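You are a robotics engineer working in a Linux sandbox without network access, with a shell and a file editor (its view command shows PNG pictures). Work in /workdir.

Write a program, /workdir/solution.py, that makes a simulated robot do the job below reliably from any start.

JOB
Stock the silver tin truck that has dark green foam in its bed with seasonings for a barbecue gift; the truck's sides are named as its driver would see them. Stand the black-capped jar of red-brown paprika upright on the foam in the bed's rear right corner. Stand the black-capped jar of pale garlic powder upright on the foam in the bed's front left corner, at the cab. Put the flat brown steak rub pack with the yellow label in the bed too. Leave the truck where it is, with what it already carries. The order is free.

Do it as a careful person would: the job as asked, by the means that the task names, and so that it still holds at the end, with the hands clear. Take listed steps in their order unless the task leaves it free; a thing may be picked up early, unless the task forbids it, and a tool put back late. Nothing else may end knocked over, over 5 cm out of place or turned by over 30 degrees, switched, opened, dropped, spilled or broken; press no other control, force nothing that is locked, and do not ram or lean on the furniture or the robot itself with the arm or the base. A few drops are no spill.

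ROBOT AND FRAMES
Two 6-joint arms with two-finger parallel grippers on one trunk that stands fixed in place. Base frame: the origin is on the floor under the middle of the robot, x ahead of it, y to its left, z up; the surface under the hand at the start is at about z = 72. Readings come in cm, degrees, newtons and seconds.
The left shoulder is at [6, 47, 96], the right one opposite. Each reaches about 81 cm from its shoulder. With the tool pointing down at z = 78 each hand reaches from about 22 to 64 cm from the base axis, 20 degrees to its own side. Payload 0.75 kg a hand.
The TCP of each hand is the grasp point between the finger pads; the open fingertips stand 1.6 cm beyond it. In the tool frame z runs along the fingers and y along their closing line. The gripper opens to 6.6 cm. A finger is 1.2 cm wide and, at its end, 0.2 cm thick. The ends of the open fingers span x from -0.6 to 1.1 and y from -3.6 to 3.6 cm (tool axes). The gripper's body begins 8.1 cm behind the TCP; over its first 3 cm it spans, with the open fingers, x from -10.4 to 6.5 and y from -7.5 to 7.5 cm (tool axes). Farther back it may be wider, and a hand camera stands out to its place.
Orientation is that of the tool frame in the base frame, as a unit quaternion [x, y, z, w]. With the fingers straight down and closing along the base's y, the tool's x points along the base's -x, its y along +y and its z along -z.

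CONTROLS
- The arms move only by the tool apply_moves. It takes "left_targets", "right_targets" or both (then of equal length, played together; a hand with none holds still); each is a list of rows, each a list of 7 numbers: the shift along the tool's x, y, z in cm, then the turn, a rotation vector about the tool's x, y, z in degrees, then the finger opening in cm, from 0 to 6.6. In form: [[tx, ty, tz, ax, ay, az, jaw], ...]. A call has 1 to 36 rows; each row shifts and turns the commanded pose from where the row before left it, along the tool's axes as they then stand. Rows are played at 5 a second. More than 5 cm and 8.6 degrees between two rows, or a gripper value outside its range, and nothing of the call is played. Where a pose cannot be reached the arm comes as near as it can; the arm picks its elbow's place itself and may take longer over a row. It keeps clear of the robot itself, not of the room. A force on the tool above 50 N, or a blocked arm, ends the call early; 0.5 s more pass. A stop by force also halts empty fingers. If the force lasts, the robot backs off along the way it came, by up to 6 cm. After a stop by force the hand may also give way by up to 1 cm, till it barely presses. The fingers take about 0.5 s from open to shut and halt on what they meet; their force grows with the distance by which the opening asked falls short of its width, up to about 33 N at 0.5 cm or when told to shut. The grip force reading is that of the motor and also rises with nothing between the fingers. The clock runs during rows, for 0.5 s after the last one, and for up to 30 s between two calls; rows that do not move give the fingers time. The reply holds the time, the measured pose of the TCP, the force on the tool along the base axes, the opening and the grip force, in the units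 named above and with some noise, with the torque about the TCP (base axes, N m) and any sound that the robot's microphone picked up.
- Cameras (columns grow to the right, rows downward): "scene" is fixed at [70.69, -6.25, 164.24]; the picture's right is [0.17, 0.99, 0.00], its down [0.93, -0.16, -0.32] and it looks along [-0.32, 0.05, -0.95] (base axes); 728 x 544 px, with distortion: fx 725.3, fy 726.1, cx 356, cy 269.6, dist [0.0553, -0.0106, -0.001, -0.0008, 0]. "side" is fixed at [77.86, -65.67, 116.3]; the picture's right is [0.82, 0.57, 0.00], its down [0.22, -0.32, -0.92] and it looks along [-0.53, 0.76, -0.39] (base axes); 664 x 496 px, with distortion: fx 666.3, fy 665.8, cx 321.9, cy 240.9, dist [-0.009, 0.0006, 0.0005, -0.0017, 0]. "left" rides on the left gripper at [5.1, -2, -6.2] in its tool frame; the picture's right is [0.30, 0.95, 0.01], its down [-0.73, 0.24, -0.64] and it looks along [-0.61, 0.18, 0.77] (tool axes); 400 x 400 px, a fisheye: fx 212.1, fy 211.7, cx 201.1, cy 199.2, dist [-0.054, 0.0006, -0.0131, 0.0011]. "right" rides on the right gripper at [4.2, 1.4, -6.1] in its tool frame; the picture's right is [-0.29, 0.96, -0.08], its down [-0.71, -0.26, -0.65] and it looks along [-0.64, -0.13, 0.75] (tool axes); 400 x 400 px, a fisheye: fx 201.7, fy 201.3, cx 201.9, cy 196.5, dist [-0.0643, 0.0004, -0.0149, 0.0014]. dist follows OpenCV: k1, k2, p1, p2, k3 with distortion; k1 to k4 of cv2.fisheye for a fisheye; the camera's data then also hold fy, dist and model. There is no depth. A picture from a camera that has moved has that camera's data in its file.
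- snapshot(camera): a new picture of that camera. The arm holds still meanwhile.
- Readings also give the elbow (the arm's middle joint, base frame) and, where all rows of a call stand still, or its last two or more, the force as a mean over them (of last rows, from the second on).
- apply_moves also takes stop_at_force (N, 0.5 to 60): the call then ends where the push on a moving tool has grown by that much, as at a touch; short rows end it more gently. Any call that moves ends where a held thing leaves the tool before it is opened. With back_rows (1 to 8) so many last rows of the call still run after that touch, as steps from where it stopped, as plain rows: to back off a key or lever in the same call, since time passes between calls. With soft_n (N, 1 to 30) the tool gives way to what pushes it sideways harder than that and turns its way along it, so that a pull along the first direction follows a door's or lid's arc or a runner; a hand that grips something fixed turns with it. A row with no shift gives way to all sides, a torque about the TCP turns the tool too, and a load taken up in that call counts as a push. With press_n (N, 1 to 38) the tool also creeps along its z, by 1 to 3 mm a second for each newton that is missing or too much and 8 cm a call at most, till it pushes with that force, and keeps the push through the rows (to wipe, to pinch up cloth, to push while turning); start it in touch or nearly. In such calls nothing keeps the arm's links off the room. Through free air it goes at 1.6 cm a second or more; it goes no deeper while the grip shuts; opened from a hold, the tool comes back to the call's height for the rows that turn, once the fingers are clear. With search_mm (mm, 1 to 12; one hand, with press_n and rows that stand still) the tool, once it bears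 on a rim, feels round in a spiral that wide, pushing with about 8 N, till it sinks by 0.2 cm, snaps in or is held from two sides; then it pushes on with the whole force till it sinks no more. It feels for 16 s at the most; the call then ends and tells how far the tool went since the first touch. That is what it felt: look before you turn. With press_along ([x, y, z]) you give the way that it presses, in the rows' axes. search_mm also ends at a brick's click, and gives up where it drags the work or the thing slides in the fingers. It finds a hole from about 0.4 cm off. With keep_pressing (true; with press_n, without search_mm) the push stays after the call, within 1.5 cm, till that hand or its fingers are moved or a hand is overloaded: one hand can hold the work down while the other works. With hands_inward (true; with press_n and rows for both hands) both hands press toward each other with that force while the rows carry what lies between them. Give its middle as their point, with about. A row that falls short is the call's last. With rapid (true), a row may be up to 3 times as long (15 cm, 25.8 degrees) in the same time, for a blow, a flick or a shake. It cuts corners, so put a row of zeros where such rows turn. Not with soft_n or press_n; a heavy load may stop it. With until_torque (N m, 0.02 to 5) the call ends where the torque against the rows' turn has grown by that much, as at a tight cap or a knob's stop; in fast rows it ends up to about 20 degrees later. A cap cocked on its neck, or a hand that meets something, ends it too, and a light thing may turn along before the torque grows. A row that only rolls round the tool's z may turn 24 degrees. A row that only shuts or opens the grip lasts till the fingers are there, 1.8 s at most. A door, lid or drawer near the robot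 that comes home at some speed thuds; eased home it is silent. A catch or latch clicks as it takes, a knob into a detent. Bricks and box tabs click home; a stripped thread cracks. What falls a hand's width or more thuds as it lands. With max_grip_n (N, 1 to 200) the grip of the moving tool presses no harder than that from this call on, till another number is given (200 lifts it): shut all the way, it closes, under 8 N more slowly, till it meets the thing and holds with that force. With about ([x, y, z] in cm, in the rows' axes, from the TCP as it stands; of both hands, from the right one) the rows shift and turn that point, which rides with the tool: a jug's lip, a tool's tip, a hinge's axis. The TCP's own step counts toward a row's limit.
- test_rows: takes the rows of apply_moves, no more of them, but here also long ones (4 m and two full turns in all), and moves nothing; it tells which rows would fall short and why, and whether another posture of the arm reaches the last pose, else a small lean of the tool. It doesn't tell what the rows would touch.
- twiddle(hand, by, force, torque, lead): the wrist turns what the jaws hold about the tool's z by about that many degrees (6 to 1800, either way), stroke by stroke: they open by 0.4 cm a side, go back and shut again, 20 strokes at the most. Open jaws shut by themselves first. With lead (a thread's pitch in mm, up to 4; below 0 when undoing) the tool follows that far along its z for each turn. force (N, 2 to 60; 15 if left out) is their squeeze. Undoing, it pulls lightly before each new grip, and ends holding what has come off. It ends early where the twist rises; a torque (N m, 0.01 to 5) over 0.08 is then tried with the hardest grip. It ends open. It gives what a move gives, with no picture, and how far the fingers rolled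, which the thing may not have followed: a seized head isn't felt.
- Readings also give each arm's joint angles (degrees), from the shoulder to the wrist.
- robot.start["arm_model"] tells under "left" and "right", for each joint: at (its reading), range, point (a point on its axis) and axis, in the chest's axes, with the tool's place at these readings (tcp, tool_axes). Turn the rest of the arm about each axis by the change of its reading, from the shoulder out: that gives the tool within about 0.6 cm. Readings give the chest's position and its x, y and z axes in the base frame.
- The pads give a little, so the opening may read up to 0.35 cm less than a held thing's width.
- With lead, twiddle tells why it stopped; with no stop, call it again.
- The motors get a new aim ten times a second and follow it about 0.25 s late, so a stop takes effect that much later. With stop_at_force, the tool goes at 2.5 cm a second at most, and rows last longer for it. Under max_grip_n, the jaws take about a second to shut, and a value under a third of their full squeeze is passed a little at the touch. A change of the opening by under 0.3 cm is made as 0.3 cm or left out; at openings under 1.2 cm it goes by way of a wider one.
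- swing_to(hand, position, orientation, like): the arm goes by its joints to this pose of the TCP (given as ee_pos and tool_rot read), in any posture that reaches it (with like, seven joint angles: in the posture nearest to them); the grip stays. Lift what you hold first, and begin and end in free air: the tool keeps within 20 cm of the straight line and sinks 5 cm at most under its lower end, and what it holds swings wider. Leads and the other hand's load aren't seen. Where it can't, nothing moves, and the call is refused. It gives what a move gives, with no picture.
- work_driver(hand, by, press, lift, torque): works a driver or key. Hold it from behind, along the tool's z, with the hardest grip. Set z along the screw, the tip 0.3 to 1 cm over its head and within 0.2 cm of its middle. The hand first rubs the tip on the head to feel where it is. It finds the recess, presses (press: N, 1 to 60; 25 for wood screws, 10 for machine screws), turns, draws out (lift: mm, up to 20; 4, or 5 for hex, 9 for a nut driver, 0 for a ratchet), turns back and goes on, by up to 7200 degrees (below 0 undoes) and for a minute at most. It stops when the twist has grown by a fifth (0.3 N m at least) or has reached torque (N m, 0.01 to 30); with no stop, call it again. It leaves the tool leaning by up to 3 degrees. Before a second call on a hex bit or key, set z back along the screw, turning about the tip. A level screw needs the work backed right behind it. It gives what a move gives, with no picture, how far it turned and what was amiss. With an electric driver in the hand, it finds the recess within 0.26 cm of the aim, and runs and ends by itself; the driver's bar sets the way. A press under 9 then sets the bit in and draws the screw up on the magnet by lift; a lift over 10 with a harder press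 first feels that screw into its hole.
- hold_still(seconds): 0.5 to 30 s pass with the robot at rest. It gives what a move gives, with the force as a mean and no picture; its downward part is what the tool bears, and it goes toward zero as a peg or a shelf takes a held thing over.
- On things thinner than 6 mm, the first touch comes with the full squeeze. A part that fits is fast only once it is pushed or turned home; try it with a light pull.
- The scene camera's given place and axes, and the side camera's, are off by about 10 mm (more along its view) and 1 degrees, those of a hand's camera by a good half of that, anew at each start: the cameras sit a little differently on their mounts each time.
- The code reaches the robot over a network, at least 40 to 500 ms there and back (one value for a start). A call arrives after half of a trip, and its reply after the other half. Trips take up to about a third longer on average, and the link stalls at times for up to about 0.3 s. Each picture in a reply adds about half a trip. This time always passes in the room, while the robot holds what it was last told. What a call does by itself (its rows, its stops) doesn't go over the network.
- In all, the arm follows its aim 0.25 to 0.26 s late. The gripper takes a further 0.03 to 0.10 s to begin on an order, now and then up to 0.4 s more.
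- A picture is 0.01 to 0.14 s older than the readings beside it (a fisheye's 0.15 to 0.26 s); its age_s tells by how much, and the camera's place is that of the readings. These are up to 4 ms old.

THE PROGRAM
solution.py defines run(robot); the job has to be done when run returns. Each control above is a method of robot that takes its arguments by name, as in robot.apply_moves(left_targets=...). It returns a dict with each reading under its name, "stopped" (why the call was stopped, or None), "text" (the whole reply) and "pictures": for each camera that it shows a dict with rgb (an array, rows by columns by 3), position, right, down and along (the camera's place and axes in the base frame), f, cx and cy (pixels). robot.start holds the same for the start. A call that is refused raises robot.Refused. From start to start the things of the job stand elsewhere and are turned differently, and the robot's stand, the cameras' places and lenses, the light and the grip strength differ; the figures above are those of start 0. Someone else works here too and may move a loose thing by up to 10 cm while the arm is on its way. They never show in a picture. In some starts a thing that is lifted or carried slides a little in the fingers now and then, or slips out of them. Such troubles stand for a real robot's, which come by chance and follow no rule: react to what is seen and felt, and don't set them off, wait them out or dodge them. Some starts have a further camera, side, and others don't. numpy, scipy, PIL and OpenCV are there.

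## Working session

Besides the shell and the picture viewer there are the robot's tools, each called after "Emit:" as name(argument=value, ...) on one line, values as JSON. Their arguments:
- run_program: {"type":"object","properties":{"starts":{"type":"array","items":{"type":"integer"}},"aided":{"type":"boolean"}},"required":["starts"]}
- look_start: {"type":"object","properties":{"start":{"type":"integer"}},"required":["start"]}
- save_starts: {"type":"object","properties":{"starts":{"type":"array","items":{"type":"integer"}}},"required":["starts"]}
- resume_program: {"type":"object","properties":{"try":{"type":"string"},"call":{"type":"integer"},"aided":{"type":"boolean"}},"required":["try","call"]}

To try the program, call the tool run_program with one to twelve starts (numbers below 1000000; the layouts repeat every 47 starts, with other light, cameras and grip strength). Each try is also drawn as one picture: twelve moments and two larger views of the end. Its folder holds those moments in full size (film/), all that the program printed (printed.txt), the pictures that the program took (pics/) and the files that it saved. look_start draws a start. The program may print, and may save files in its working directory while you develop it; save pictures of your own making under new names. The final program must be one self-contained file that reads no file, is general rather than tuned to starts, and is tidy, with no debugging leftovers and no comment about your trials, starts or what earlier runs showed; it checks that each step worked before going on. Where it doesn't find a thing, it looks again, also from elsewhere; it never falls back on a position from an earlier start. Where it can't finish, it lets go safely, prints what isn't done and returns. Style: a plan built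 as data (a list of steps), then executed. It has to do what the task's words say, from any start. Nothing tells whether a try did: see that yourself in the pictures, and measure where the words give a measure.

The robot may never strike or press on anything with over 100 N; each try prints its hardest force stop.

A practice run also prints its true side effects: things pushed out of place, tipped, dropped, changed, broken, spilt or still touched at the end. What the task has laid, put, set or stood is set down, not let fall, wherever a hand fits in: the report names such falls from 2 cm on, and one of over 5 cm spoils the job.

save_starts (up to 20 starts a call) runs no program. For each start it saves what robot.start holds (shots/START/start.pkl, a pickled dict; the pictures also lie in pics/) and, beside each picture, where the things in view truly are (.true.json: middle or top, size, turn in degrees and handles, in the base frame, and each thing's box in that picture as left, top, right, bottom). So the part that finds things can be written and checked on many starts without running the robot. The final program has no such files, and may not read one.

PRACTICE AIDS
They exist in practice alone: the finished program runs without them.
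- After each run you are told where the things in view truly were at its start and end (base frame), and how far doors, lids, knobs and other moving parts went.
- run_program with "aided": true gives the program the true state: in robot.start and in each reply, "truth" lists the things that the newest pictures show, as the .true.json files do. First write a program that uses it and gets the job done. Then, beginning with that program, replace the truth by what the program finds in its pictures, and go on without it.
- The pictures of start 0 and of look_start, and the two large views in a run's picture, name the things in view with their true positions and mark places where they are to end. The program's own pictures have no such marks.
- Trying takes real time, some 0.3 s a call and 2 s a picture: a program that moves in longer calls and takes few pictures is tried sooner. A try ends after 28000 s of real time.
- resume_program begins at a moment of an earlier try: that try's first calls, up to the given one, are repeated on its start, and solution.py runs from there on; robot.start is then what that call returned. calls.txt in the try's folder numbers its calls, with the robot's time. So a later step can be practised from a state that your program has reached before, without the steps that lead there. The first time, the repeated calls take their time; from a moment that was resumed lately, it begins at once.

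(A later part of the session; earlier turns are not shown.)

```bash
cd /workdir && cat src/d_world.py src/e_finder.py
```

```text
# ---------------------------------------------------------------- estimation

class Belief:
    """A Gaussian over named groups of unknowns."""

    def __init__(self):
        self.slots, self.mean, self.cov = {}, np.zeros(0), np.zeros((0, 0))

    def reset(self, key, spread, mean=0.0):
        if key not in self.slots:
            self.slots[key] = len(self.mean) + np.arange(len(spread))
            self.mean, self.cov = (np.pad(a, (0, len(spread))) for a in (self.mean, self.cov))
        slot = self.slots[key]
        self.mean[slot] = mean
        self.cov[slot] = self.cov[:, slot] = 0
        self.loosen(key, spread)

    def loosen(self, key, spread):
        self.cov[self.slots[key], self.slots[key]] += np.square(spread)

    def __getitem__(self, key):
        return self.mean[self.slots[key]]

    def spread(self, key):
        return np.sqrt(self.cov[self.slots[key], self.slots[key]])

    def modes(self, keys):
        """The indices of these groups, and independent ways in which they and the rest may err."""
        index = np.concatenate([self.slots[key] for key in dict.fromkeys(keys)])
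        index = index[self.cov[index, index] > 1e-12]
        variances, axes = np.linalg.eigh(self.cov[np.ix_(index, index)])
        return index, self.cov[:, index] @ axes / np.sqrt(np.maximum(variances, 1e-12))


@dataclass
class Thing:
    """A shape at a pose relative to its carrier: the table, the truck or a hand."""
    shape: object
    carrier: str
    pose: np.ndarray


class World:
    """What is known of the things and of the errors of the arms and the cameras."""
    JOINT_ERROR = [1.2, 0.8, 0.8, 3.0, 2.5, 3.0]
    JOINT_PLAY = [0.04, 0.04, 0.04, 0.15, 0.12, 0.15]

    def __init__(self, chains, mounts):
        self.chains, self.mounts = chains, mounts
        self.things, self.belief, self.current = {}, Belief(), None
        self.random = np.random.default_rng(0)
        self.belief.reset("workplace", [0.04])      # by what share it is larger than usual
        self.belief.reset("table", [0.8])
        self.belief.reset(("scene", "mount"), [1.2, 1.2, 2.0, 1.2, 1.2, 1.0])
        for hand in HANDS:
            self.belief.reset((hand, "mount"), [0.45, 0.45, 0.6, 0.5, 0.5, 0.5])
            self.belief.reset((hand, "joints"), self.JOINT_ERROR)
        self.forget_play()

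    def forget_play(self):
        """The play in the joints is new after every move."""
        self.current = None
        for hand in HANDS:
            self.belief.reset((hand, "play"), self.JOINT_PLAY)

    def attend(self, view):
        """Take up the state of the hands in this view."""
        if view is not self.current:
            self.forget_play()
            self.current = view
            for hand in HANDS:
                self.put((hand, "fingers"), Fingers(view.openings[hand]), hand, np.eye(4), [0.05] * 3 + [0.3] * 3)

    def best_of(self, trial, options, least=0.0):
        """Run the trial with each option on a copy of what is known. Keeps the best outcome and gives its score."""
        belief, things = self.belief, self.things
        best = 0.0, belief, things
        try:
            for option in options:
                self.belief, self.things = copy.deepcopy(belief), dict(things)
                if (score := trial(option)) > max(least, best[0]):
                    best = score, self.belief, self.things
        finally:
            score, self.belief, self.things = best
        return score

    def put(self, name, shape, carrier, pose, spread=np.zeros(6)):
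        """Start afresh on where a thing is; what is known of its size stays."""
        if (name, "size") not in self.belief.slots:
            self.belief.reset((name, "size"), shape.stretch_spread)
        self.belief.reset((name, "pose"), spread)
        self.things[name] = Thing(shape, carrier, pose)

    def hand_over(self, name, carrier, moment, pose=None):
        """From now on the thing, where it is or at this pose, moves with this carrier."""
        pose = self.pose(name, moment) if pose is None else pose
        self.put(name, self.things[name].shape, carrier, relative(self.pose(carrier, moment), pose))

    def joint_error(self, hand):
        return self.belief[hand, "joints"] + self.belief[hand, "play"]

    def table_height(self):
        return TABLE_HEIGHT * (1 + self.belief["workplace"][0]) + self.belief["table"][0]

    def scale(self, name):
        if name == "table":
            return np.ones(3)
        shape = self.things[name].shape
        return 1 + self.belief["workplace"] * shape.grows_with_workplace + self.belief[name, "size"] @ shape.stretches

    def pose(self, name, moment=None):
        """The true pose of the table, a hand or a thing; the moment holds the arms' readings."""
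        if name == "table":
            return shift(z=self.table_height())
        if name in HANDS:
            return self.chains[name].forward(moment.joints[name] + self.joint_error(name))
        thing = self.things[name]
        return self.pose(thing.carrier, moment) @ self.hold(name) @ shift(z=thing.shape.foot * self.scale(name)[2])

    def hold(self, name):
        """A thing's pose relative to its carrier. It errs along its own axes, or along the tool's if it is held."""
        thing, error = self.things[name], twist(self.belief[name, "pose"])
        return error @ thing.pose if thing.carrier in HANDS else thing.pose @ error

    def doubt(self, name, slide, spin, rise=0.0, tip=0.0):
        """Allow for a thing to have moved along, and off, what it bears on: something level or a finger's pad."""
        thing = self.things[name]
        normal = Y if thing.carrier in HANDS else np.abs(thing.pose[2, :3])
        spread = np.r_[slide * (1 - normal) + rise * normal, tip * (1 - normal) + spin * normal]
        spread[5] *= not thing.shape.is_round
        self.belief.loosen((name, "pose"), spread)

    def load(self, hand):
        """The name of what this hand holds, if anything."""
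        held = [name for name, thing in self.things.items() if thing.carrier == hand and name != (hand, "fingers")]
        return held[0] if held else None

    def placement(self, name, moment=None):
        """The map from a thing's model to the base frame, with its size."""
        return self.pose(name, moment) @ np.diag([*self.scale(name), 1])

    def camera(self, view):
        name = view.camera
        given = self.pose(name, view) @ self.mounts[name] if name in HANDS else view.pose
        return given @ twist(self.belief[name, "mount"])

    def unknowns(self, name):
        """The groups of unknowns on which the pose of this camera, hand or thing depends."""
        if name == "table":
            return [name, "workplace"]
        if name in HANDS:
            return [(name, "mount"), (name, "joints"), (name, "play")]
        if name in self.things:
            return [(name, "pose"), (name, "size"), "workplace"] + self.unknowns(self.things[name].carrier)
        return [(name, "mount")]

    def pixels(self, view, points):
        return view.project(apply(np.linalg.inv(self.camera(view)), points))

    def unscreened(self, eyes, points, ignore, moment=None):
        """Which lines of sight pass by the base plate and the things; at a given moment, by the fingers too."""
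        screens = [(self.placement(name, moment), thing.shape.screens) for name, thing in self.things.items()
                   if name not in ignore and (moment or thing.carrier not in HANDS)]
        clear = True
        for placement, boxes in screens + [(np.eye(4), BASE_PLATE)]:
            starts, ends = (apply(np.linalg.inv(placement), ends) for ends in (points, eyes))
            enter, leave = crossings(starts, ends - starts, boxes)
            clear = clear & np.all(np.minimum(leave, 1) < np.maximum(enter, 0.002), axis=1)
        return clear

    def in_sight(self, view, points, ignore=()):
        """Which of these points are in the picture and not hidden by a thing or an arm."""
        eye = self.camera(view)[:3, 3]
        seen = (sample(view.inside, self.pixels(view, points)) > 0.99) & self.unscreened(eye, points, ignore, view)
        for hand in HANDS:
            if hand != view.camera:
                tool, joints, _ = self.chains[hand].links(view.joints[hand])
                limb = np.vstack([np.linspace(joints[1], joints[2], 6), np.linspace(joints[2], joints[4], 7),
                                  apply(tool, [(0, 0, -16), (0, 4, -10), (0, -4, -10), (-7, 0, -10)])])
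                miss = np.linalg.norm(np.cross(unit(points - eye)[:, None], limb - eye), axis=2)
                seen &= miss.min(1) > 5.5
        return seen

    def match(self, view, name, leniency=0.0):
        """Fit a thing to a picture and learn from it. Gives the quality, or 0 if it is not there."""
        self.attend(view)
        fit = Fit(self, view, name)
        if fit.quality < self.things[name].shape.least_match - leniency or fit.surprise > 6:
            return 0.0
        self.belief.mean, self.belief.cov = fit.mean, fit.cov
        return fit.quality

    def calibrate(self, views):
        """Match a hand's fingers, then the truck in that order of its views which explains them best."""
        view = views[0]
        brightest = dict(view.picture, rgb=np.max([other.picture["rgb"] for other in views], axis=0))
        self.match(View(view.camera, brightest, view.joints, view.openings), (view.camera, "fingers"))
        orders = [views[first:] + views[:first] for first in range(len(views))]
        return self.best_of(lambda order: np.mean([self.match(view, "truck") for view in order]), orders, 0.5)


class Fit:
    """The best match of one thing's edges to one picture that the belief allows."""

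    def __init__(self, world, view, name):
        self.world, self.view, self.name = world, view, name
        self.quality, self.surprise = 0.0, 0.0
        self.mean, self.cov = world.belief.mean, world.belief.cov
        self.gather()
        if len(self.points) >= 20:
            keys = world.unknowns(view.camera) + world.unknowns(name)
            self.index, self.modes = world.belief.modes(keys)
            self.refine(self.search())

    def gather(self):
        """Collect the model's edge points that the picture should show."""
        placement = self.world.placement(self.name, self.view)
        eye = relative(placement, self.world.camera(self.view))[:3, 3]
        shape = self.world.things[self.name].shape
        edges = shape.edges(eye)
        points, tangents, low = (np.vstack([getattr(edge, part) for edge in edges])
                                 for part in ("points", "tangents", "low_side"))
        owner = np.repeat(np.arange(len(edges)), [len(edge.points) for edge in edges])
        ignore = () if isinstance(shape, Truck) else (self.name,)
        seen = self.world.in_sight(self.view, apply(placement, points), ignore)
        handed = np.sum(np.cross(points - eye, tangents) * low, 1)
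        self.points, self.tangents = points[seen], (tangents * np.sign(handed)[:, None])[seen]
        self.channels = np.array([edge.channel for edge in edges])[owner[seen]]
        model_error = 0.03 * self.view.focal[0] / np.linalg.norm(self.points - eye, axis=1)
        crowd = np.maximum(np.bincount(owner[seen])[owner[seen]] / 3, 2)
        self.trust = 1 / ((0.3 ** 2 + model_error ** 2) * crowd)

    def pixels(self, mean, points):
        belief = self.world.belief
        kept, belief.mean = belief.mean, mean
        to_camera = relative(self.world.camera(self.view), self.world.placement(self.name, self.view))
        belief.mean = kept
        return self.view.project(apply(to_camera, points))

    def outline(self, amounts):
        """Pixels and normals of the edge points, given so much of each mode."""
        mean = self.world.belief.mean + self.modes @ amounts
        pixels, ahead = self.pixels(mean, np.array([self.points, self.points + 0.02 * self.tangents]))
        return pixels, unit(ahead - pixels) @ [[0, -1], [1, 0]]

    def rates(self, amounts):
        """How the pixels move with each mode."""
        mean = self.world.belief.mean + self.modes @ amounts
        nudges = 1e-4 * np.eye(len(mean))[self.index]
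        moved = np.stack([self.pixels(mean + nudge, self.points) for nudge in nudges], -1)
        return (moved - self.pixels(mean, self.points)[..., None]) / 1e-4 @ self.modes[self.index]

    def search(self):
        """A random search, from coarse to fine, along the modes that move the outline most."""
        start = np.zeros(self.modes.shape[1])
        (pixels, normals), rates = self.outline(start), self.rates(start)
        across = np.einsum("ni,nik->nk", normals, rates) / np.sqrt(len(pixels))
        _, spreads, axes = np.linalg.svd(across, full_matrices=False)
        spreads, axes = spreads[spreads > 0.5], axes[spreads > 0.5]
        if not len(spreads):
            return start
        motion = rates @ axes.T
        count = int(np.clip(30 * np.prod(1 + spreads), 300, 12000))
        guesses = 1.3 * self.world.random.normal(size=(count, len(spreads)))
        weights = np.sqrt(self.trust) / np.sqrt(self.trust).sum()
        for blur in (2.5, 1.8, 1.2, 0.8, 0.5):
            scores = -0.004 * np.sum(guesses ** 2, 1)
            for channel in np.unique(self.channels):
                own, slopes = self.channels == channel, self.view.slopes(channel, blur)
                for batch in np.array_split(np.arange(len(guesses)), len(guesses) // 500 + 1):
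                    moved = pixels[own] + np.inner(guesses[batch], motion[own])
                    slope = np.einsum("gni,ni->gn", sample(slopes, moved), normals[own])
                    scores[batch] += np.clip(slope / 0.08, 0, 1) @ weights[own]
            best = guesses[np.argsort(-scores)[:30]]
            steps = self.world.random.normal(size=(40,) + best.shape) * np.minimum(0.6 * blur / spreads, 0.7)
            guesses = np.vstack([best, *(best + steps)])
        return best[0] @ axes

    def refine(self, amounts):
        """An iterated Kalman update that pays little heed to stray edges."""
        rates = self.rates(amounts)
        for reach in (4, 3, 2, 2):
            pixels, normals = self.outline(amounts)
            offsets, strength = self.view.find_edges(pixels, normals, self.channels, reach)
            across = np.einsum("ni,nik->nk", normals, rates)
            wanted = offsets + across @ amounts
            for _ in range(5):
                misses = wanted - across @ amounts
                weighted = across.T * (self.trust * strength / (1 + (misses / (0.5 * reach)) ** 2) ** 2)
                remaining = np.linalg.inv(weighted @ across + np.eye(len(amounts)))
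                amounts = remaining @ weighted @ wanted
        self.quality = np.average(strength * (np.abs(misses) < 1.0), weights=np.sqrt(self.trust))
        self.surprise = np.linalg.norm(amounts)
        self.mean = self.mean + self.modes @ amounts
        self.cov = self.cov - self.modes @ (np.eye(len(amounts)) - remaining) @ self.modes.T


class Pattern:
    """The print on a thing as one hand's camera saw it: the contrasts between pairs of points on its skin."""
    SLIP = np.array([0.3, 0.1, 0.5, 1.5, 4.0, 2.0])     # how a held thing may move, in the tool's frame
    TIP = np.array([0.15, 0.15, 0.15, 3.0, 3.0, 3.0])   # and a standing one, in its own

    def __init__(self, world, view, name):
        self.world, self.name = world, name
        placement = world.placement(name, view)
        eye = relative(placement, world.camera(view))[:3, 3]
        spans = world.random.normal(size=(3000, 2)) * world.random.choice([0.015, 0.035, 0.08], (3000, 1)) * (2.5, 1)
        spots = np.clip(world.random.uniform(-1, 1, (3000, 2)) + [spans, -spans], -1, 1)
        self.pairs = np.array([world.things[name].shape.skin(eye, *ends.T) for ends in spots])
        self.pairs = self.pairs[:, self.shown(view)]
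        self.contrasts = view.contrasts(world.pixels(view, apply(placement, self.pairs)))

    def shown(self, view):
        points = apply(self.world.placement(self.name, view), self.pairs)
        return np.all([self.world.in_sight(view, ends, [self.name]) for ends in points], axis=0)

    def follow(self, view):
        """Move the thing to where this picture of the same camera shows its print. Tells whether it does."""
        world, carrier, shown = self.world, self.world.things[self.name].carrier, self.shown(view)
        if shown.sum() < 400:
            return False
        pose = world.pose(self.name, view)
        frame, spread = (world.pose(carrier, view), self.SLIP) if carrier in HANDS else (pose, self.TIP)
        to_camera = relative(world.camera(view), frame)
        pairs = apply(relative(frame, world.placement(self.name, view)), self.pairs[:, shown])
        wanted = self.contrasts[shown]

        def project(moves, points):
            turns = to_camera[:3, :3] @ Rotation.from_rotvec((moves * spread)[:, 3:], degrees=True).as_matrix()
            moved = points[:, None] @ turns.transpose(0, 2, 1) + apply(to_camera, (moves * spread)[:, None, :3])
            return view.project(moved.astype(np.float32))

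        def agreement(moves, count=None):
            batches = np.array_split(moves, len(moves) // 500 + 1)
            seen = np.vstack([view.contrasts(project(batch, pairs[:, :count])) for batch in batches])
            return unit(seen) @ unit(wanted[:count]) - 0.012 * np.log1p(4 * moves ** 2).sum(1)

        rest = np.zeros((1, 6))
        rates = (project(np.eye(6), pairs) - project(rest, pairs))[0].reshape(6, -1) / np.sqrt(len(wanted))
        axes, motions, _ = np.linalg.svd(rates, full_matrices=False)
        moves = world.random.normal(size=(30000, 6)) * np.linspace(0, 2, 30000)[:, None]
        sinking = np.r_[np.zeros(7500), world.random.uniform(0, 7 * spread[2], 22500)]
        moves[:, :3] -= np.outer(sinking, frame[2, :3] / spread[:3])
        for count, kept, jitter in ((120, 300, 0.8), (250, 80, 0.6), (400, 25, 0.4), (800, 12, 0.25), (1600, 8, 0.15)):
            best = moves[np.argsort(-agreement(moves, count))[:kept]]
            steps = world.random.normal(size=(20,) + best.shape) * np.minimum(jitter / motions, 0.7)
            moves = np.vstack([best, *(best + steps @ axes.T)])
        moves = np.vstack([rest, moves])
        scores = agreement(moves) - 0.06 * moves.any(1)
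        if found := scores.max() > 0.4:
            move = twist(moves[np.argmax(scores)] * spread)
            world.hand_over(self.name, carrier, view, frame @ move @ relative(frame, pose))
        return found


# ---------------------------------------------------------------- finding things

def in_bed(world, points):
    if "truck" not in world.things:
        return np.zeros(np.shape(points)[:-1], bool)
    local = apply(np.linalg.inv(world.placement("truck")), points)
    return np.all(np.abs(local[..., :2]) < Truck.bed, axis=-1)


def resemblance(world, view, shape, placements):
    """How well the colours in the view agree with the shape in each of these placements."""
    eyes = (np.linalg.inv(placements) @ world.camera(view)[:, 3])[:, :3]
    scores = 1.0
    for colour, points in shape.patches(eyes):
        placed = points @ placements[:, :3, :3].transpose(0, 2, 1) + placements[:, None, :3, 3]
        scores = scores * view.colour(colour, world.pixels(view, placed)).mean(1)
    return np.sqrt(scores)


def strongest(scores):
    """The sum of the scores that several views give, in which the best views count most."""
    return np.tensordot(0.75 ** np.arange(len(scores)), np.sort(scores, axis=0)[::-1], 1)


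def is_among(poses, others, shape):
    """Whether each of these poses brings the shape's key point close to where one of the others does."""
    offsets = (poses[..., None, :, :] - np.reshape(others, (-1, 4, 4))) @ [*shape.key_point, 1]
    return np.any(np.linalg.norm(offsets, axis=-1) < 2.5, axis=-1)


def likely_poses(world, views, shape, posture, refuted):
    """A few poses, on the table or on the foam, at which the views show the shape's colours."""
    xs, ys = np.arange(19.5, 74, 0.5), np.arange(-60, 60, 0.5)
    floor = lattice(xs, ys, [world.table_height()])
    floor[:, 2] += Truck.foot * in_bed(world, floor)
    footing = shift(z=shape.foot)
    key = apply(posture @ footing, shape.key_point)
    evidence = []
    for view in views:
        seen = view.colour(shape.key_colour, world.pixels(view, floor + key * Z)).reshape(len(xs), -1)
        evidence.append(cv2.morphologyEx(cv2.GaussianBlur(seen, (0, 0), 1.5), cv2.MORPH_TOPHAT, np.ones((25, 25))))
    yaws, sizes = ([0], (0.89, 0.97, 1.05)) if shape.is_round and lean(posture) < 1 else (range(0, 360, 15), [1])
    spots = floor[np.argsort(-strongest(evidence).ravel())[:36000 // len(yaws) // len(sizes)]]
    poses = np.tile([turn(yaw * Z) @ shift(*-key[:2]) @ posture for yaw in yaws], (len(spots), 1, 1))
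    spots = np.repeat(spots, len(yaws), axis=0)
    poses[:, :3, 3] += spots
    scores = 0
    for size in sizes:
        placements = poses @ footing * (size, size, size, 1)
        scores = np.maximum(scores, strongest([resemblance(world, view, shape, placements) ** 2 for view in views]))
    scores[is_among(poses, refuted, shape)] = 0
    for _ in range(5):
        best = np.argmax(scores)
        if scores[best] > 0.05:
            yield poses[best]
        scores[np.linalg.norm(spots - spots[best], axis=1) < 4] = 0


def shows_other_spice(world, views, name):
    """Whether the strip under a standing jar's cap is plainly red for garlic, or plainly pale for paprika."""
    jar, rednesses, sharpness = world.things[name].shape, [], []
    for view in views:
        placement = world.placement(name, view)
        eyes = relative(placement, world.camera(view))[None, :3, 3]
        label, strip = (world.pixels(view, apply(placement, jar.front(eyes, np.linspace(*span, 6)))).reshape(6, -1, 2)
                        for span in ((1.2, 3.6), (6.0, 7.0)))
        cast, rows = (sample(view.tints, pixels).mean(1) @ (0, 1, -0.5) for pixels in (label, strip))
        rednesses.append(rows.max() - np.clip(cast.mean(), -0.02, 0.02))
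        sharpness.append(np.linalg.norm(strip[0, 2] - strip[-1, 2]))
    return max(sharpness) > 3.5 and (np.average(rednesses, weights=np.power(sharpness, 3)) > 0.07) != jar.red


def outline_support(world, views, name):
    """Match a thing in the views by its edges alone."""
    return sum(world.match(view, name, 0.12) for view in views)


def confirm(world, views, name):
    """Match a thing in the views. Gives how strongly their edges and colours bear it out."""
    shape = world.things[name].shape

    def testimony(view):
        quality = world.match(view, name)
        likeness = resemblance(world, view, shape, world.placement(name, view)[None])[0]
        return quality * likeness * (likeness > 0.2)

    supports = []
    for view in views:
        world.attend(view)
        supports.append(world.best_of(testimony, [view]))
    witnesses = list(itertools.compress(views, supports))
    if witnesses and isinstance(shape, Jar) and lean(world.pose(name, views[0])) < 45:
        return sum(supports) * (0.2 if shows_other_spice(world, witnesses, name) else 1)
    return sum(supports)


def suppose(world, name, shape, pose, slide):
    """Enter a thing that rests at about this pose."""
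    on_foam = float(name != "truck" and in_bed(world, apply(pose, 4 * Z)))
    world.put(name, shape, "table", relative(world.pose("table"), pose))
    world.doubt(name, slide, 8, 0.03 + 0.1 * (lean(pose) > 45) + 0.4 * on_foam, 6 * on_foam)


def find(world, views, name, shape, refuted=()):
    """Search the views for a thing and enter the best guess in the world. Gives its support, or 0."""
    def support(pose):
        suppose(world, name, shape, pose, 0.7)
        likeness = [resemblance(world, view, shape, world.placement(name)[None])[0] for view in views]
        best = [views[i] for i in np.argsort(likeness)[::-1][:5] if likeness[i] > 0.15]
        orders = [best[first:] + best[:first] for first in range(min(2, len(best)))]
        score = world.best_of(lambda order: confirm(world, order, name), orders)
        return 0.0 if is_among(world.pose(name), refuted, shape) else score

    world.things.pop(name, None)
    guesses = [pose for posture in shape.postures for pose in likely_poses(world, views, shape, posture, refuted)]
    return world.best_of(support, guesses, 0.15)


def find_truck(world, view):
    """Search a view for the truck, in workplaces of all the sizes that are still possible."""
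    def support(step):
        world.belief.mean[world.belief.slots["workplace"]] += 0.033 * step
        return find(world, [view], "truck", Truck()) * 0.97 ** abs(step)

    reach = round(1.6 * world.belief.spread("workplace")[0] / 0.033)
    return world.best_of(support, range(-reach, reach + 1))
```

```bash
cd /workdir && cat src/f_rig.py src/g_planner.py
```

```text
# ---------------------------------------------------------------- the robot

class Setback(Exception):
    """Something has not worked."""


def succeeds(action, *arguments):
    """Do something. Tells whether that went without a setback."""
    try:
        action(*arguments)
    except Setback as setback:
        print(f"Setback: {setback}.")
        return False
    return True


def rows_between(a, b, jaw):
    """Rows for apply_moves from one pose to another, none of them too long."""
    count = int(max(distance(a, b) / 4.8, np.linalg.norm(turn_of(relative(a, b))) / 8.3)) + 1
    poses = [blend(a, b, part) for part in np.linspace(0, 1, count + 1)]
    steps = [relative(before, after) for before, after in zip(poses, poses[1:])]
    return [[*step[:3, 3].tolist(), *turn_of(step).tolist(), jaw] for step in steps]


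class Rig:
    """Moves the hands to true poses, allowing for the friction in the joints, and takes pictures."""
    DROOP = np.array([0, 1.0, 0.3, 0, 0, 0])    # how far each joint hangs below its command
    WEIGHTS = np.array([1, 1, 0.45])            # a miss in height matters less than one to the side

    def __init__(self, robot):
        self.robot, start = robot, robot.start
        chest = pose_of(start["chest position"], np.transpose(start["chest axes"]))
        self.chains = {hand: Chain(start["arm_model"][hand], chest) for hand in HANDS}
        self.jaws = dict.fromkeys(HANDS, OPEN)
        self.ways = {hand: np.zeros(6) for hand in HANDS}     # in which each joint has turned last
        self.read(start)
        self.mounts = {hand: relative(chain.forward(self.joints[hand]), camera_pose(start["pictures"][hand]))
                       for hand, chain in self.chains.items()}
        self.world = World(self.chains, self.mounts)

    def read(self, reply):
        self.joints, self.openings = {}, {}
        for hand, chain in self.chains.items():
            tool = pose_of(reply[f"{hand}_ee_pos"], Rotation.from_quat(reply[f"{hand}_tool_rot"]).as_matrix())
            self.joints[hand] = chain.inverse(tool, np.array(reply[f"{hand}_joint angles"])[chain.used])
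            self.openings[hand] = reply[f"{hand}_opening"]

    def tool(self, hand):
        return self.world.pose(hand, self)

    def holds(self, hand):
        return self.jaws[hand] == 0 and self.openings[hand] > 0.15

    def snapshot(self, camera):
        time.sleep(0.7)     # a picture is older than its readings, so the arm has to be at rest
        picture = self.robot.snapshot(camera=camera)["pictures"][camera]
        if camera in HANDS:
            tool = camera_pose(picture) @ np.linalg.inv(self.mounts[camera])
            self.joints[camera] = self.chains[camera].inverse(tool, self.joints[camera])
        view = View(camera, picture, dict(self.joints), dict(self.openings))
        self.world.attend(view)
        return view

    def play(self, hand, rows, **options):
        self.world.forget_play()
        for first in range(0, len(rows), 36):
            try:
                reply = self.robot.apply_moves(**{f"{hand}_targets": rows[first:first + 36]}, **options)
            except self.robot.Refused as refusal:
                raise Setback(f"a move was refused ({refusal})") from None
            self.read(reply)
            if reply["stopped"]:
                self.ways[hand] = np.sign(self.DROOP)
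                raise Setback(f"the {hand} arm was stopped ({reply['stopped']})")

    def command(self, hand, joints, ways):
        """The pose to ask for, so that joints which turn in these ways come to rest at these readings."""
        points = self.chains[hand].links(joints)[1]
        stretch = np.linalg.norm((points[4] - points[1])[:2])
        friction = (0.13, 0.27 + 0.019 * stretch, 0.45, 0.1, 0.16, 0.14)
        return self.chains[hand].forward(joints + ways * friction - self.DROOP)

    def follow(self, hand, path):
        """Lead the joints along a path of readings."""
        reached, ways = self.joints[hand], self.ways[hand]
        poses = [self.command(hand, reached, ways)]
        for joints in [*path, path[-1]]:
            moves = np.abs(joints - reached) > 0.03
            ways = np.where(moves, np.sign(joints - reached), ways)
            if len(poses) == 1:
                poses.append(self.command(hand, reached, ways))
            reached = np.where(moves, joints, reached)
            poses.append(self.command(hand, reached, ways))
        self.ways[hand] = ways
        self.play(hand, [row for a, b in zip(poses, poses[1:]) for row in rows_between(a, b, self.jaws[hand])])

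    def move(self, hand, target, step=2.5):
        """Take the hand along a straight line, by about this much in each row."""
        chain, error = self.chains[hand], self.world.joint_error(hand)
        joints = chain.posture(target)
        if joints is None:
            raise Setback(f"a pose is out of the {hand} arm's reach")
        self.follow(hand, chain.glide(self.joints[hand] + error, joints, step) - error)

    def nudge(self, hand, point, offset):
        """Shift a point of the tool a little; shoulder and elbow, which stick most, turn back only if need be."""
        joints, ways = self.joints[hand], self.ways[hand]
        tool, points, axes = self.chains[hand].links(joints)
        rates = np.radians(np.cross(axes, apply(tool, point) - points)) * self.WEIGHTS
        system = np.vstack([rates.T, 0.1 * np.eye(6)]), np.r_[offset * self.WEIGHTS, np.zeros(6)]
        for one_way in ((0, 1, 1, 0, 0, 0), (0, 1, 0, 0, 0, 0), 0):
            bounds = np.where(ways * one_way > 0, 0, -np.inf), np.where(ways * one_way < 0, 0, np.inf)
            change = lsq_linear(*system, bounds).x
            if np.linalg.norm(system[0] @ change - system[1]) < 0.13:
                break
        self.follow(hand, [joints + change])

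    def settle(self, hand, target, point=np.zeros(3), tolerance=0.2, step=0.8):
        """Move, then nudge until this point of the tool is where the target puts it."""
        self.move(hand, target, step)
        strain = np.zeros(3)
        for _ in range(8):
            miss = apply(target, point) - apply(self.tool(hand), point)
            if np.linalg.norm(miss[:2]) < tolerance and abs(miss[2]) < max(tolerance, 0.3):
                break
            strain += miss
            if np.linalg.norm(strain) > 2.2:
                raise Setback(f"something holds the {hand} hand back")
            self.nudge(hand, point, miss)

    def set_jaws(self, hand, opening, rows=3, **options):
        self.jaws[hand] = float(opening)
        self.play(hand, [[0.0] * 6 + [self.jaws[hand]]] * rows, **options)


# ---------------------------------------------------------------- planning

HAND_BALLS = np.array([(0, -5, -11, 3), (0, 0, -11, 3), (0, 5, -11, 3), (-7.5, 0, -11, 3),
                       (4, 0, -9.5, 2.5), (0, 0, -16, 4), (0, 0, -21, 4.5)])    # centres and radii


def gaps(world, points, ignore=None):
    """The distance of each point from the table, the robot's base plate and the things that stand about."""
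    gap = points[..., 2] - world.table_height()
    obstacles = [(world.placement(name), thing.shape.solids) for name, thing in world.things.items()
                 if name != ignore and thing.carrier not in HANDS]
    for placement, boxes in obstacles + [(shift(1.3, 0, 1.3), BASE_PLATE)]:     # the robot keeps well clear of itself
        local = apply(np.linalg.inv(placement), points)[..., None, :]
        outside = np.maximum(boxes[:, 0] - local, local - boxes[:, 1])
        signed = np.linalg.norm(np.maximum(outside, 0), axis=-1) + np.minimum(outside.max(-1), 0)
        gap = np.minimum(gap, signed.min(-1))
    return gap


def clearances(world, hand, tools, opening, ignore=None):
    """For each pose, the least gap round the hand and its load, and their least height over the table."""
    corners = [Fingers(opening).corners]
    if (load := world.load(hand)) not in (None, ignore):
        low, high = world.things[load].shape.solids[0]
        corners.append(apply(world.hold(load), lattice(*np.linspace(low, high, 3).T)))
    balls = np.vstack([np.pad(np.vstack(corners), [(0, 0), (0, 1)]), HAND_BALLS, [*world.mounts[hand][:3, 3], 2]])
    centres = np.array([apply(tool, balls[:, :3]) for tool in tools])
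    heights = centres[..., 2] - world.table_height()
    return (gaps(world, centres, ignore) - balls[:, 3]).min(1), (heights - balls[:, 3]).min(1)


def awkwardness(chain, tool):
    """A cost for the posture that reaches a pose; infinite if there is no sound one."""
    joints = chain.posture(tool)
    if joints is None:
        return np.inf
    _, shoulder, elbow, roll, bend, spin = joints
    room = np.array([(elbow - 35) / 22, shoulder / 10, (68 - shoulder) / 3, (125 - abs(roll)) / 70,
                     (bend - 14) / 16, (120 - bend) / 25, (168 - abs(spin)) / 70])
    sound = room[0] > -0.5 and room[1:].min() > 0
    return 3 * np.sum(np.maximum(1 - room, 0) ** 2) + abs(roll) / 300 if sound else np.inf


def cheapest(world, hand, tools, opening, ignore=None, extra=0.0, least_gap=0.15):
    """The cost and the index of the best of these poses."""
    gap = clearances(world, hand, tools, opening, ignore)[0] - least_gap
    costs = np.where(gap > 0, extra + 3 * np.maximum(1 - gap / 0.9, 0) ** 2, np.inf)
    best = np.inf, 0
    for index in np.argsort(costs):
        if costs[index] < best[0]:
            best = min(best, (costs[index] + awkwardness(world.chains[hand], tools[index]), index))
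    return best


def obscurity(world, name, poses, cameras):
    """A cost for each camera pose, by how much of the thing at the matching pose is hidden from it."""
    axis = [np.reshape(poses, (-1, 4, 4))[:, :3] @ (0, 0, height, 1) for height in (0.6, 2.5, 4.5, 7)]
    return sum(~world.unscreened(cameras[:, :3, 3], points, [name]) for points in axis)


def vantage(world, hand, point, swing, tilt, reach, name=None):
    """A pose whose camera shows the point, or the thing there, above the fingers, as near as may be to these wishes."""
    outward = bearing(point - world.chains[hand].shoulder)
    changes = lattice(range(-60, 61, 20), range(-20, 31, 10), (0, 3, 7, 12, 20, 30))
    tools = []
    for heading, tipped, away in changes + (outward + swing, tilt, reach):
        eye = point - away * tool_pose(point, heading, tipped + 16)[:3, 2]
        tools.append(tool_pose(eye, heading, tipped) @ shift(*-world.mounts[hand][:3, 3]))
    too_low = clearances(world, hand, tools, OPEN)[1] < 13
    extra = np.where(too_low, np.inf, np.abs(changes) @ (0.03, 0.05, 0.1))
    if name:
        pose, cameras = world.pose(name), np.array(tools) @ world.mounts[hand]
        edge_on = np.maximum(0.45 - np.abs(unit(cameras[:, :3, 3] - point) @ pose[:3, 1]), 0)
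        extra += 1.5 * obscurity(world, name, pose, cameras) + 8 * edge_on * (not world.things[name].shape.is_round)
    cost, index = cheapest(world, hand, tools, OPEN, extra=extra, least_gap=3.5)
    if cost == np.inf:
        raise Setback(f"the {hand} hand has no place to look from")
    return tools[index]


def raised(chain, tool, rise):
    """The pose so much higher, drawn towards the shoulder as far as the reach requires."""
    inward = -level(bearing(apply(tool, -20 * Z) - chain.shoulder))
    for pull in np.arange(0, 20, 0.25):
        if chain.posture(pose := shift(*pull * inward + rise * Z) @ tool) is not None:
            return pose
    raise Setback("the hand cannot be raised there")


def overpass(world, hand, start, target, opening):
    """The ends of the lowest level path between two poses that passes well over everything."""
    chain = world.chains[hand]
    for height in max(start[2, 3], target[2, 3]) + np.arange(0, 30, 1.5):
        ends = [raised(chain, tool, height - tool[2, 3]) for tool in (start, target)]
        path = chain.glide(*map(chain.posture, ends), step=2)
        gap, headroom = clearances(world, hand, ends + [chain.forward(joints) for joints in path], opening)
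        if gap.min() > 1.8 and headroom.min() > 11:
            return ends
    raise Setback(f"the {hand} hand has no clear path")


def cheapest_hold(world, hand, name, poses, grips, opening, least_gap=0.15):
    """The cost and the index of the best pair of a pose of the thing and a pose of the hand in the thing's frame."""
    tools = np.array(poses) @ np.array(grips)
    slant = np.degrees(np.arccos(np.clip(-tools[:, 2, 2], -1, 1)))
    extra = ((slant - 25) / 31) ** 2 + 20 * np.abs(tools[:, 2, 1])
    extra += obscurity(world, name, poses, tools @ world.mounts[hand])
    return cheapest(world, hand, tools, opening, name, extra, least_gap)


@dataclass
class Grip:
    """A hand, its pose in the frame of the thing, and its opening on the thing and before that."""
    cost: float = np.inf
    hand: str = None
    pose: np.ndarray = None
    width: float = 0.0
    opening: float = OPEN


def best_grip(world, name, pose, goals, reach_thing=True):
    """The best grip for taking the thing from this pose to one of the goals."""
    shape, scale = world.things[name].shape, world.scale(name)
    if lean(pose) < 45:
        slack, retreat = 2.6, 0
        approaches = [(tilt, 0) for tilt in (25, 32, 18, 39, 10, 46, 55, 0)]
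    else:
        slack, retreat = 1.6, 0.4
        approaches = [(side * tilt, lower) for side in (-1, 1)
                      for tilt, lower in ((55, 0), (65, 0), (75, 0), (90, 0), (90, 2.7), (90, 5.4))]
    best = Grip()
    for hand, hold, (tilt, lower) in itertools.product(HANDS, shape.holds, approaches):
        if hold.cost > best.cost:
            continue
        point = (shape.height * scale[2] - hold.depth - lower) * Z
        held = tool_pose(point, 0, tilt) @ shift(-Fingers.middle, 0, -retreat - hold.retreat)
        poses = [turn(spin * Z) @ held for spin in hold.spins]
        width = hold.width * scale[0]
        grip = Grip(hold.cost, hand, poses[0], width, min(OPEN, width + slack))
        if reach_thing:
            cost, index = cheapest_hold(world, hand, name, pose, poses, grip.opening)
            grip.cost, grip.pose = grip.cost + cost, poses[index]
        if grip.cost < best.cost:
            grip.cost += cheapest_hold(world, hand, name, goals, grip.pose, grip.width + 0.3, 0.05)[0]
        best = min(best, grip, key=lambda candidate: candidate.cost)
    return best


def bare_spot(world, views, ignore):
    """A spot on the table, in easy reach of both hands, that the views show to be empty."""
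    spots = lattice(range(28, 50), range(-24, 25), [world.table_height()])
    disc = np.vstack([radius * level(np.arange(0, 360, 30)) for radius in (1.2, 2.8, 4.4)])
    points = (spots[:, None] + disc).reshape(-1, 3)
    bare = np.max([view.colour("bare", world.pixels(view, points)) * world.in_sight(view, points)
                   for view in views], axis=0).reshape(len(spots), -1).mean(1)
    crowding = np.maximum(8 - gaps(world, spots + 8 * Z, ignore), 0)
    return spots[np.argmin(100 * (1 - bare) + crowding ** 2 + np.linalg.norm(spots[:, :2] - (31, 0), axis=1))]
```

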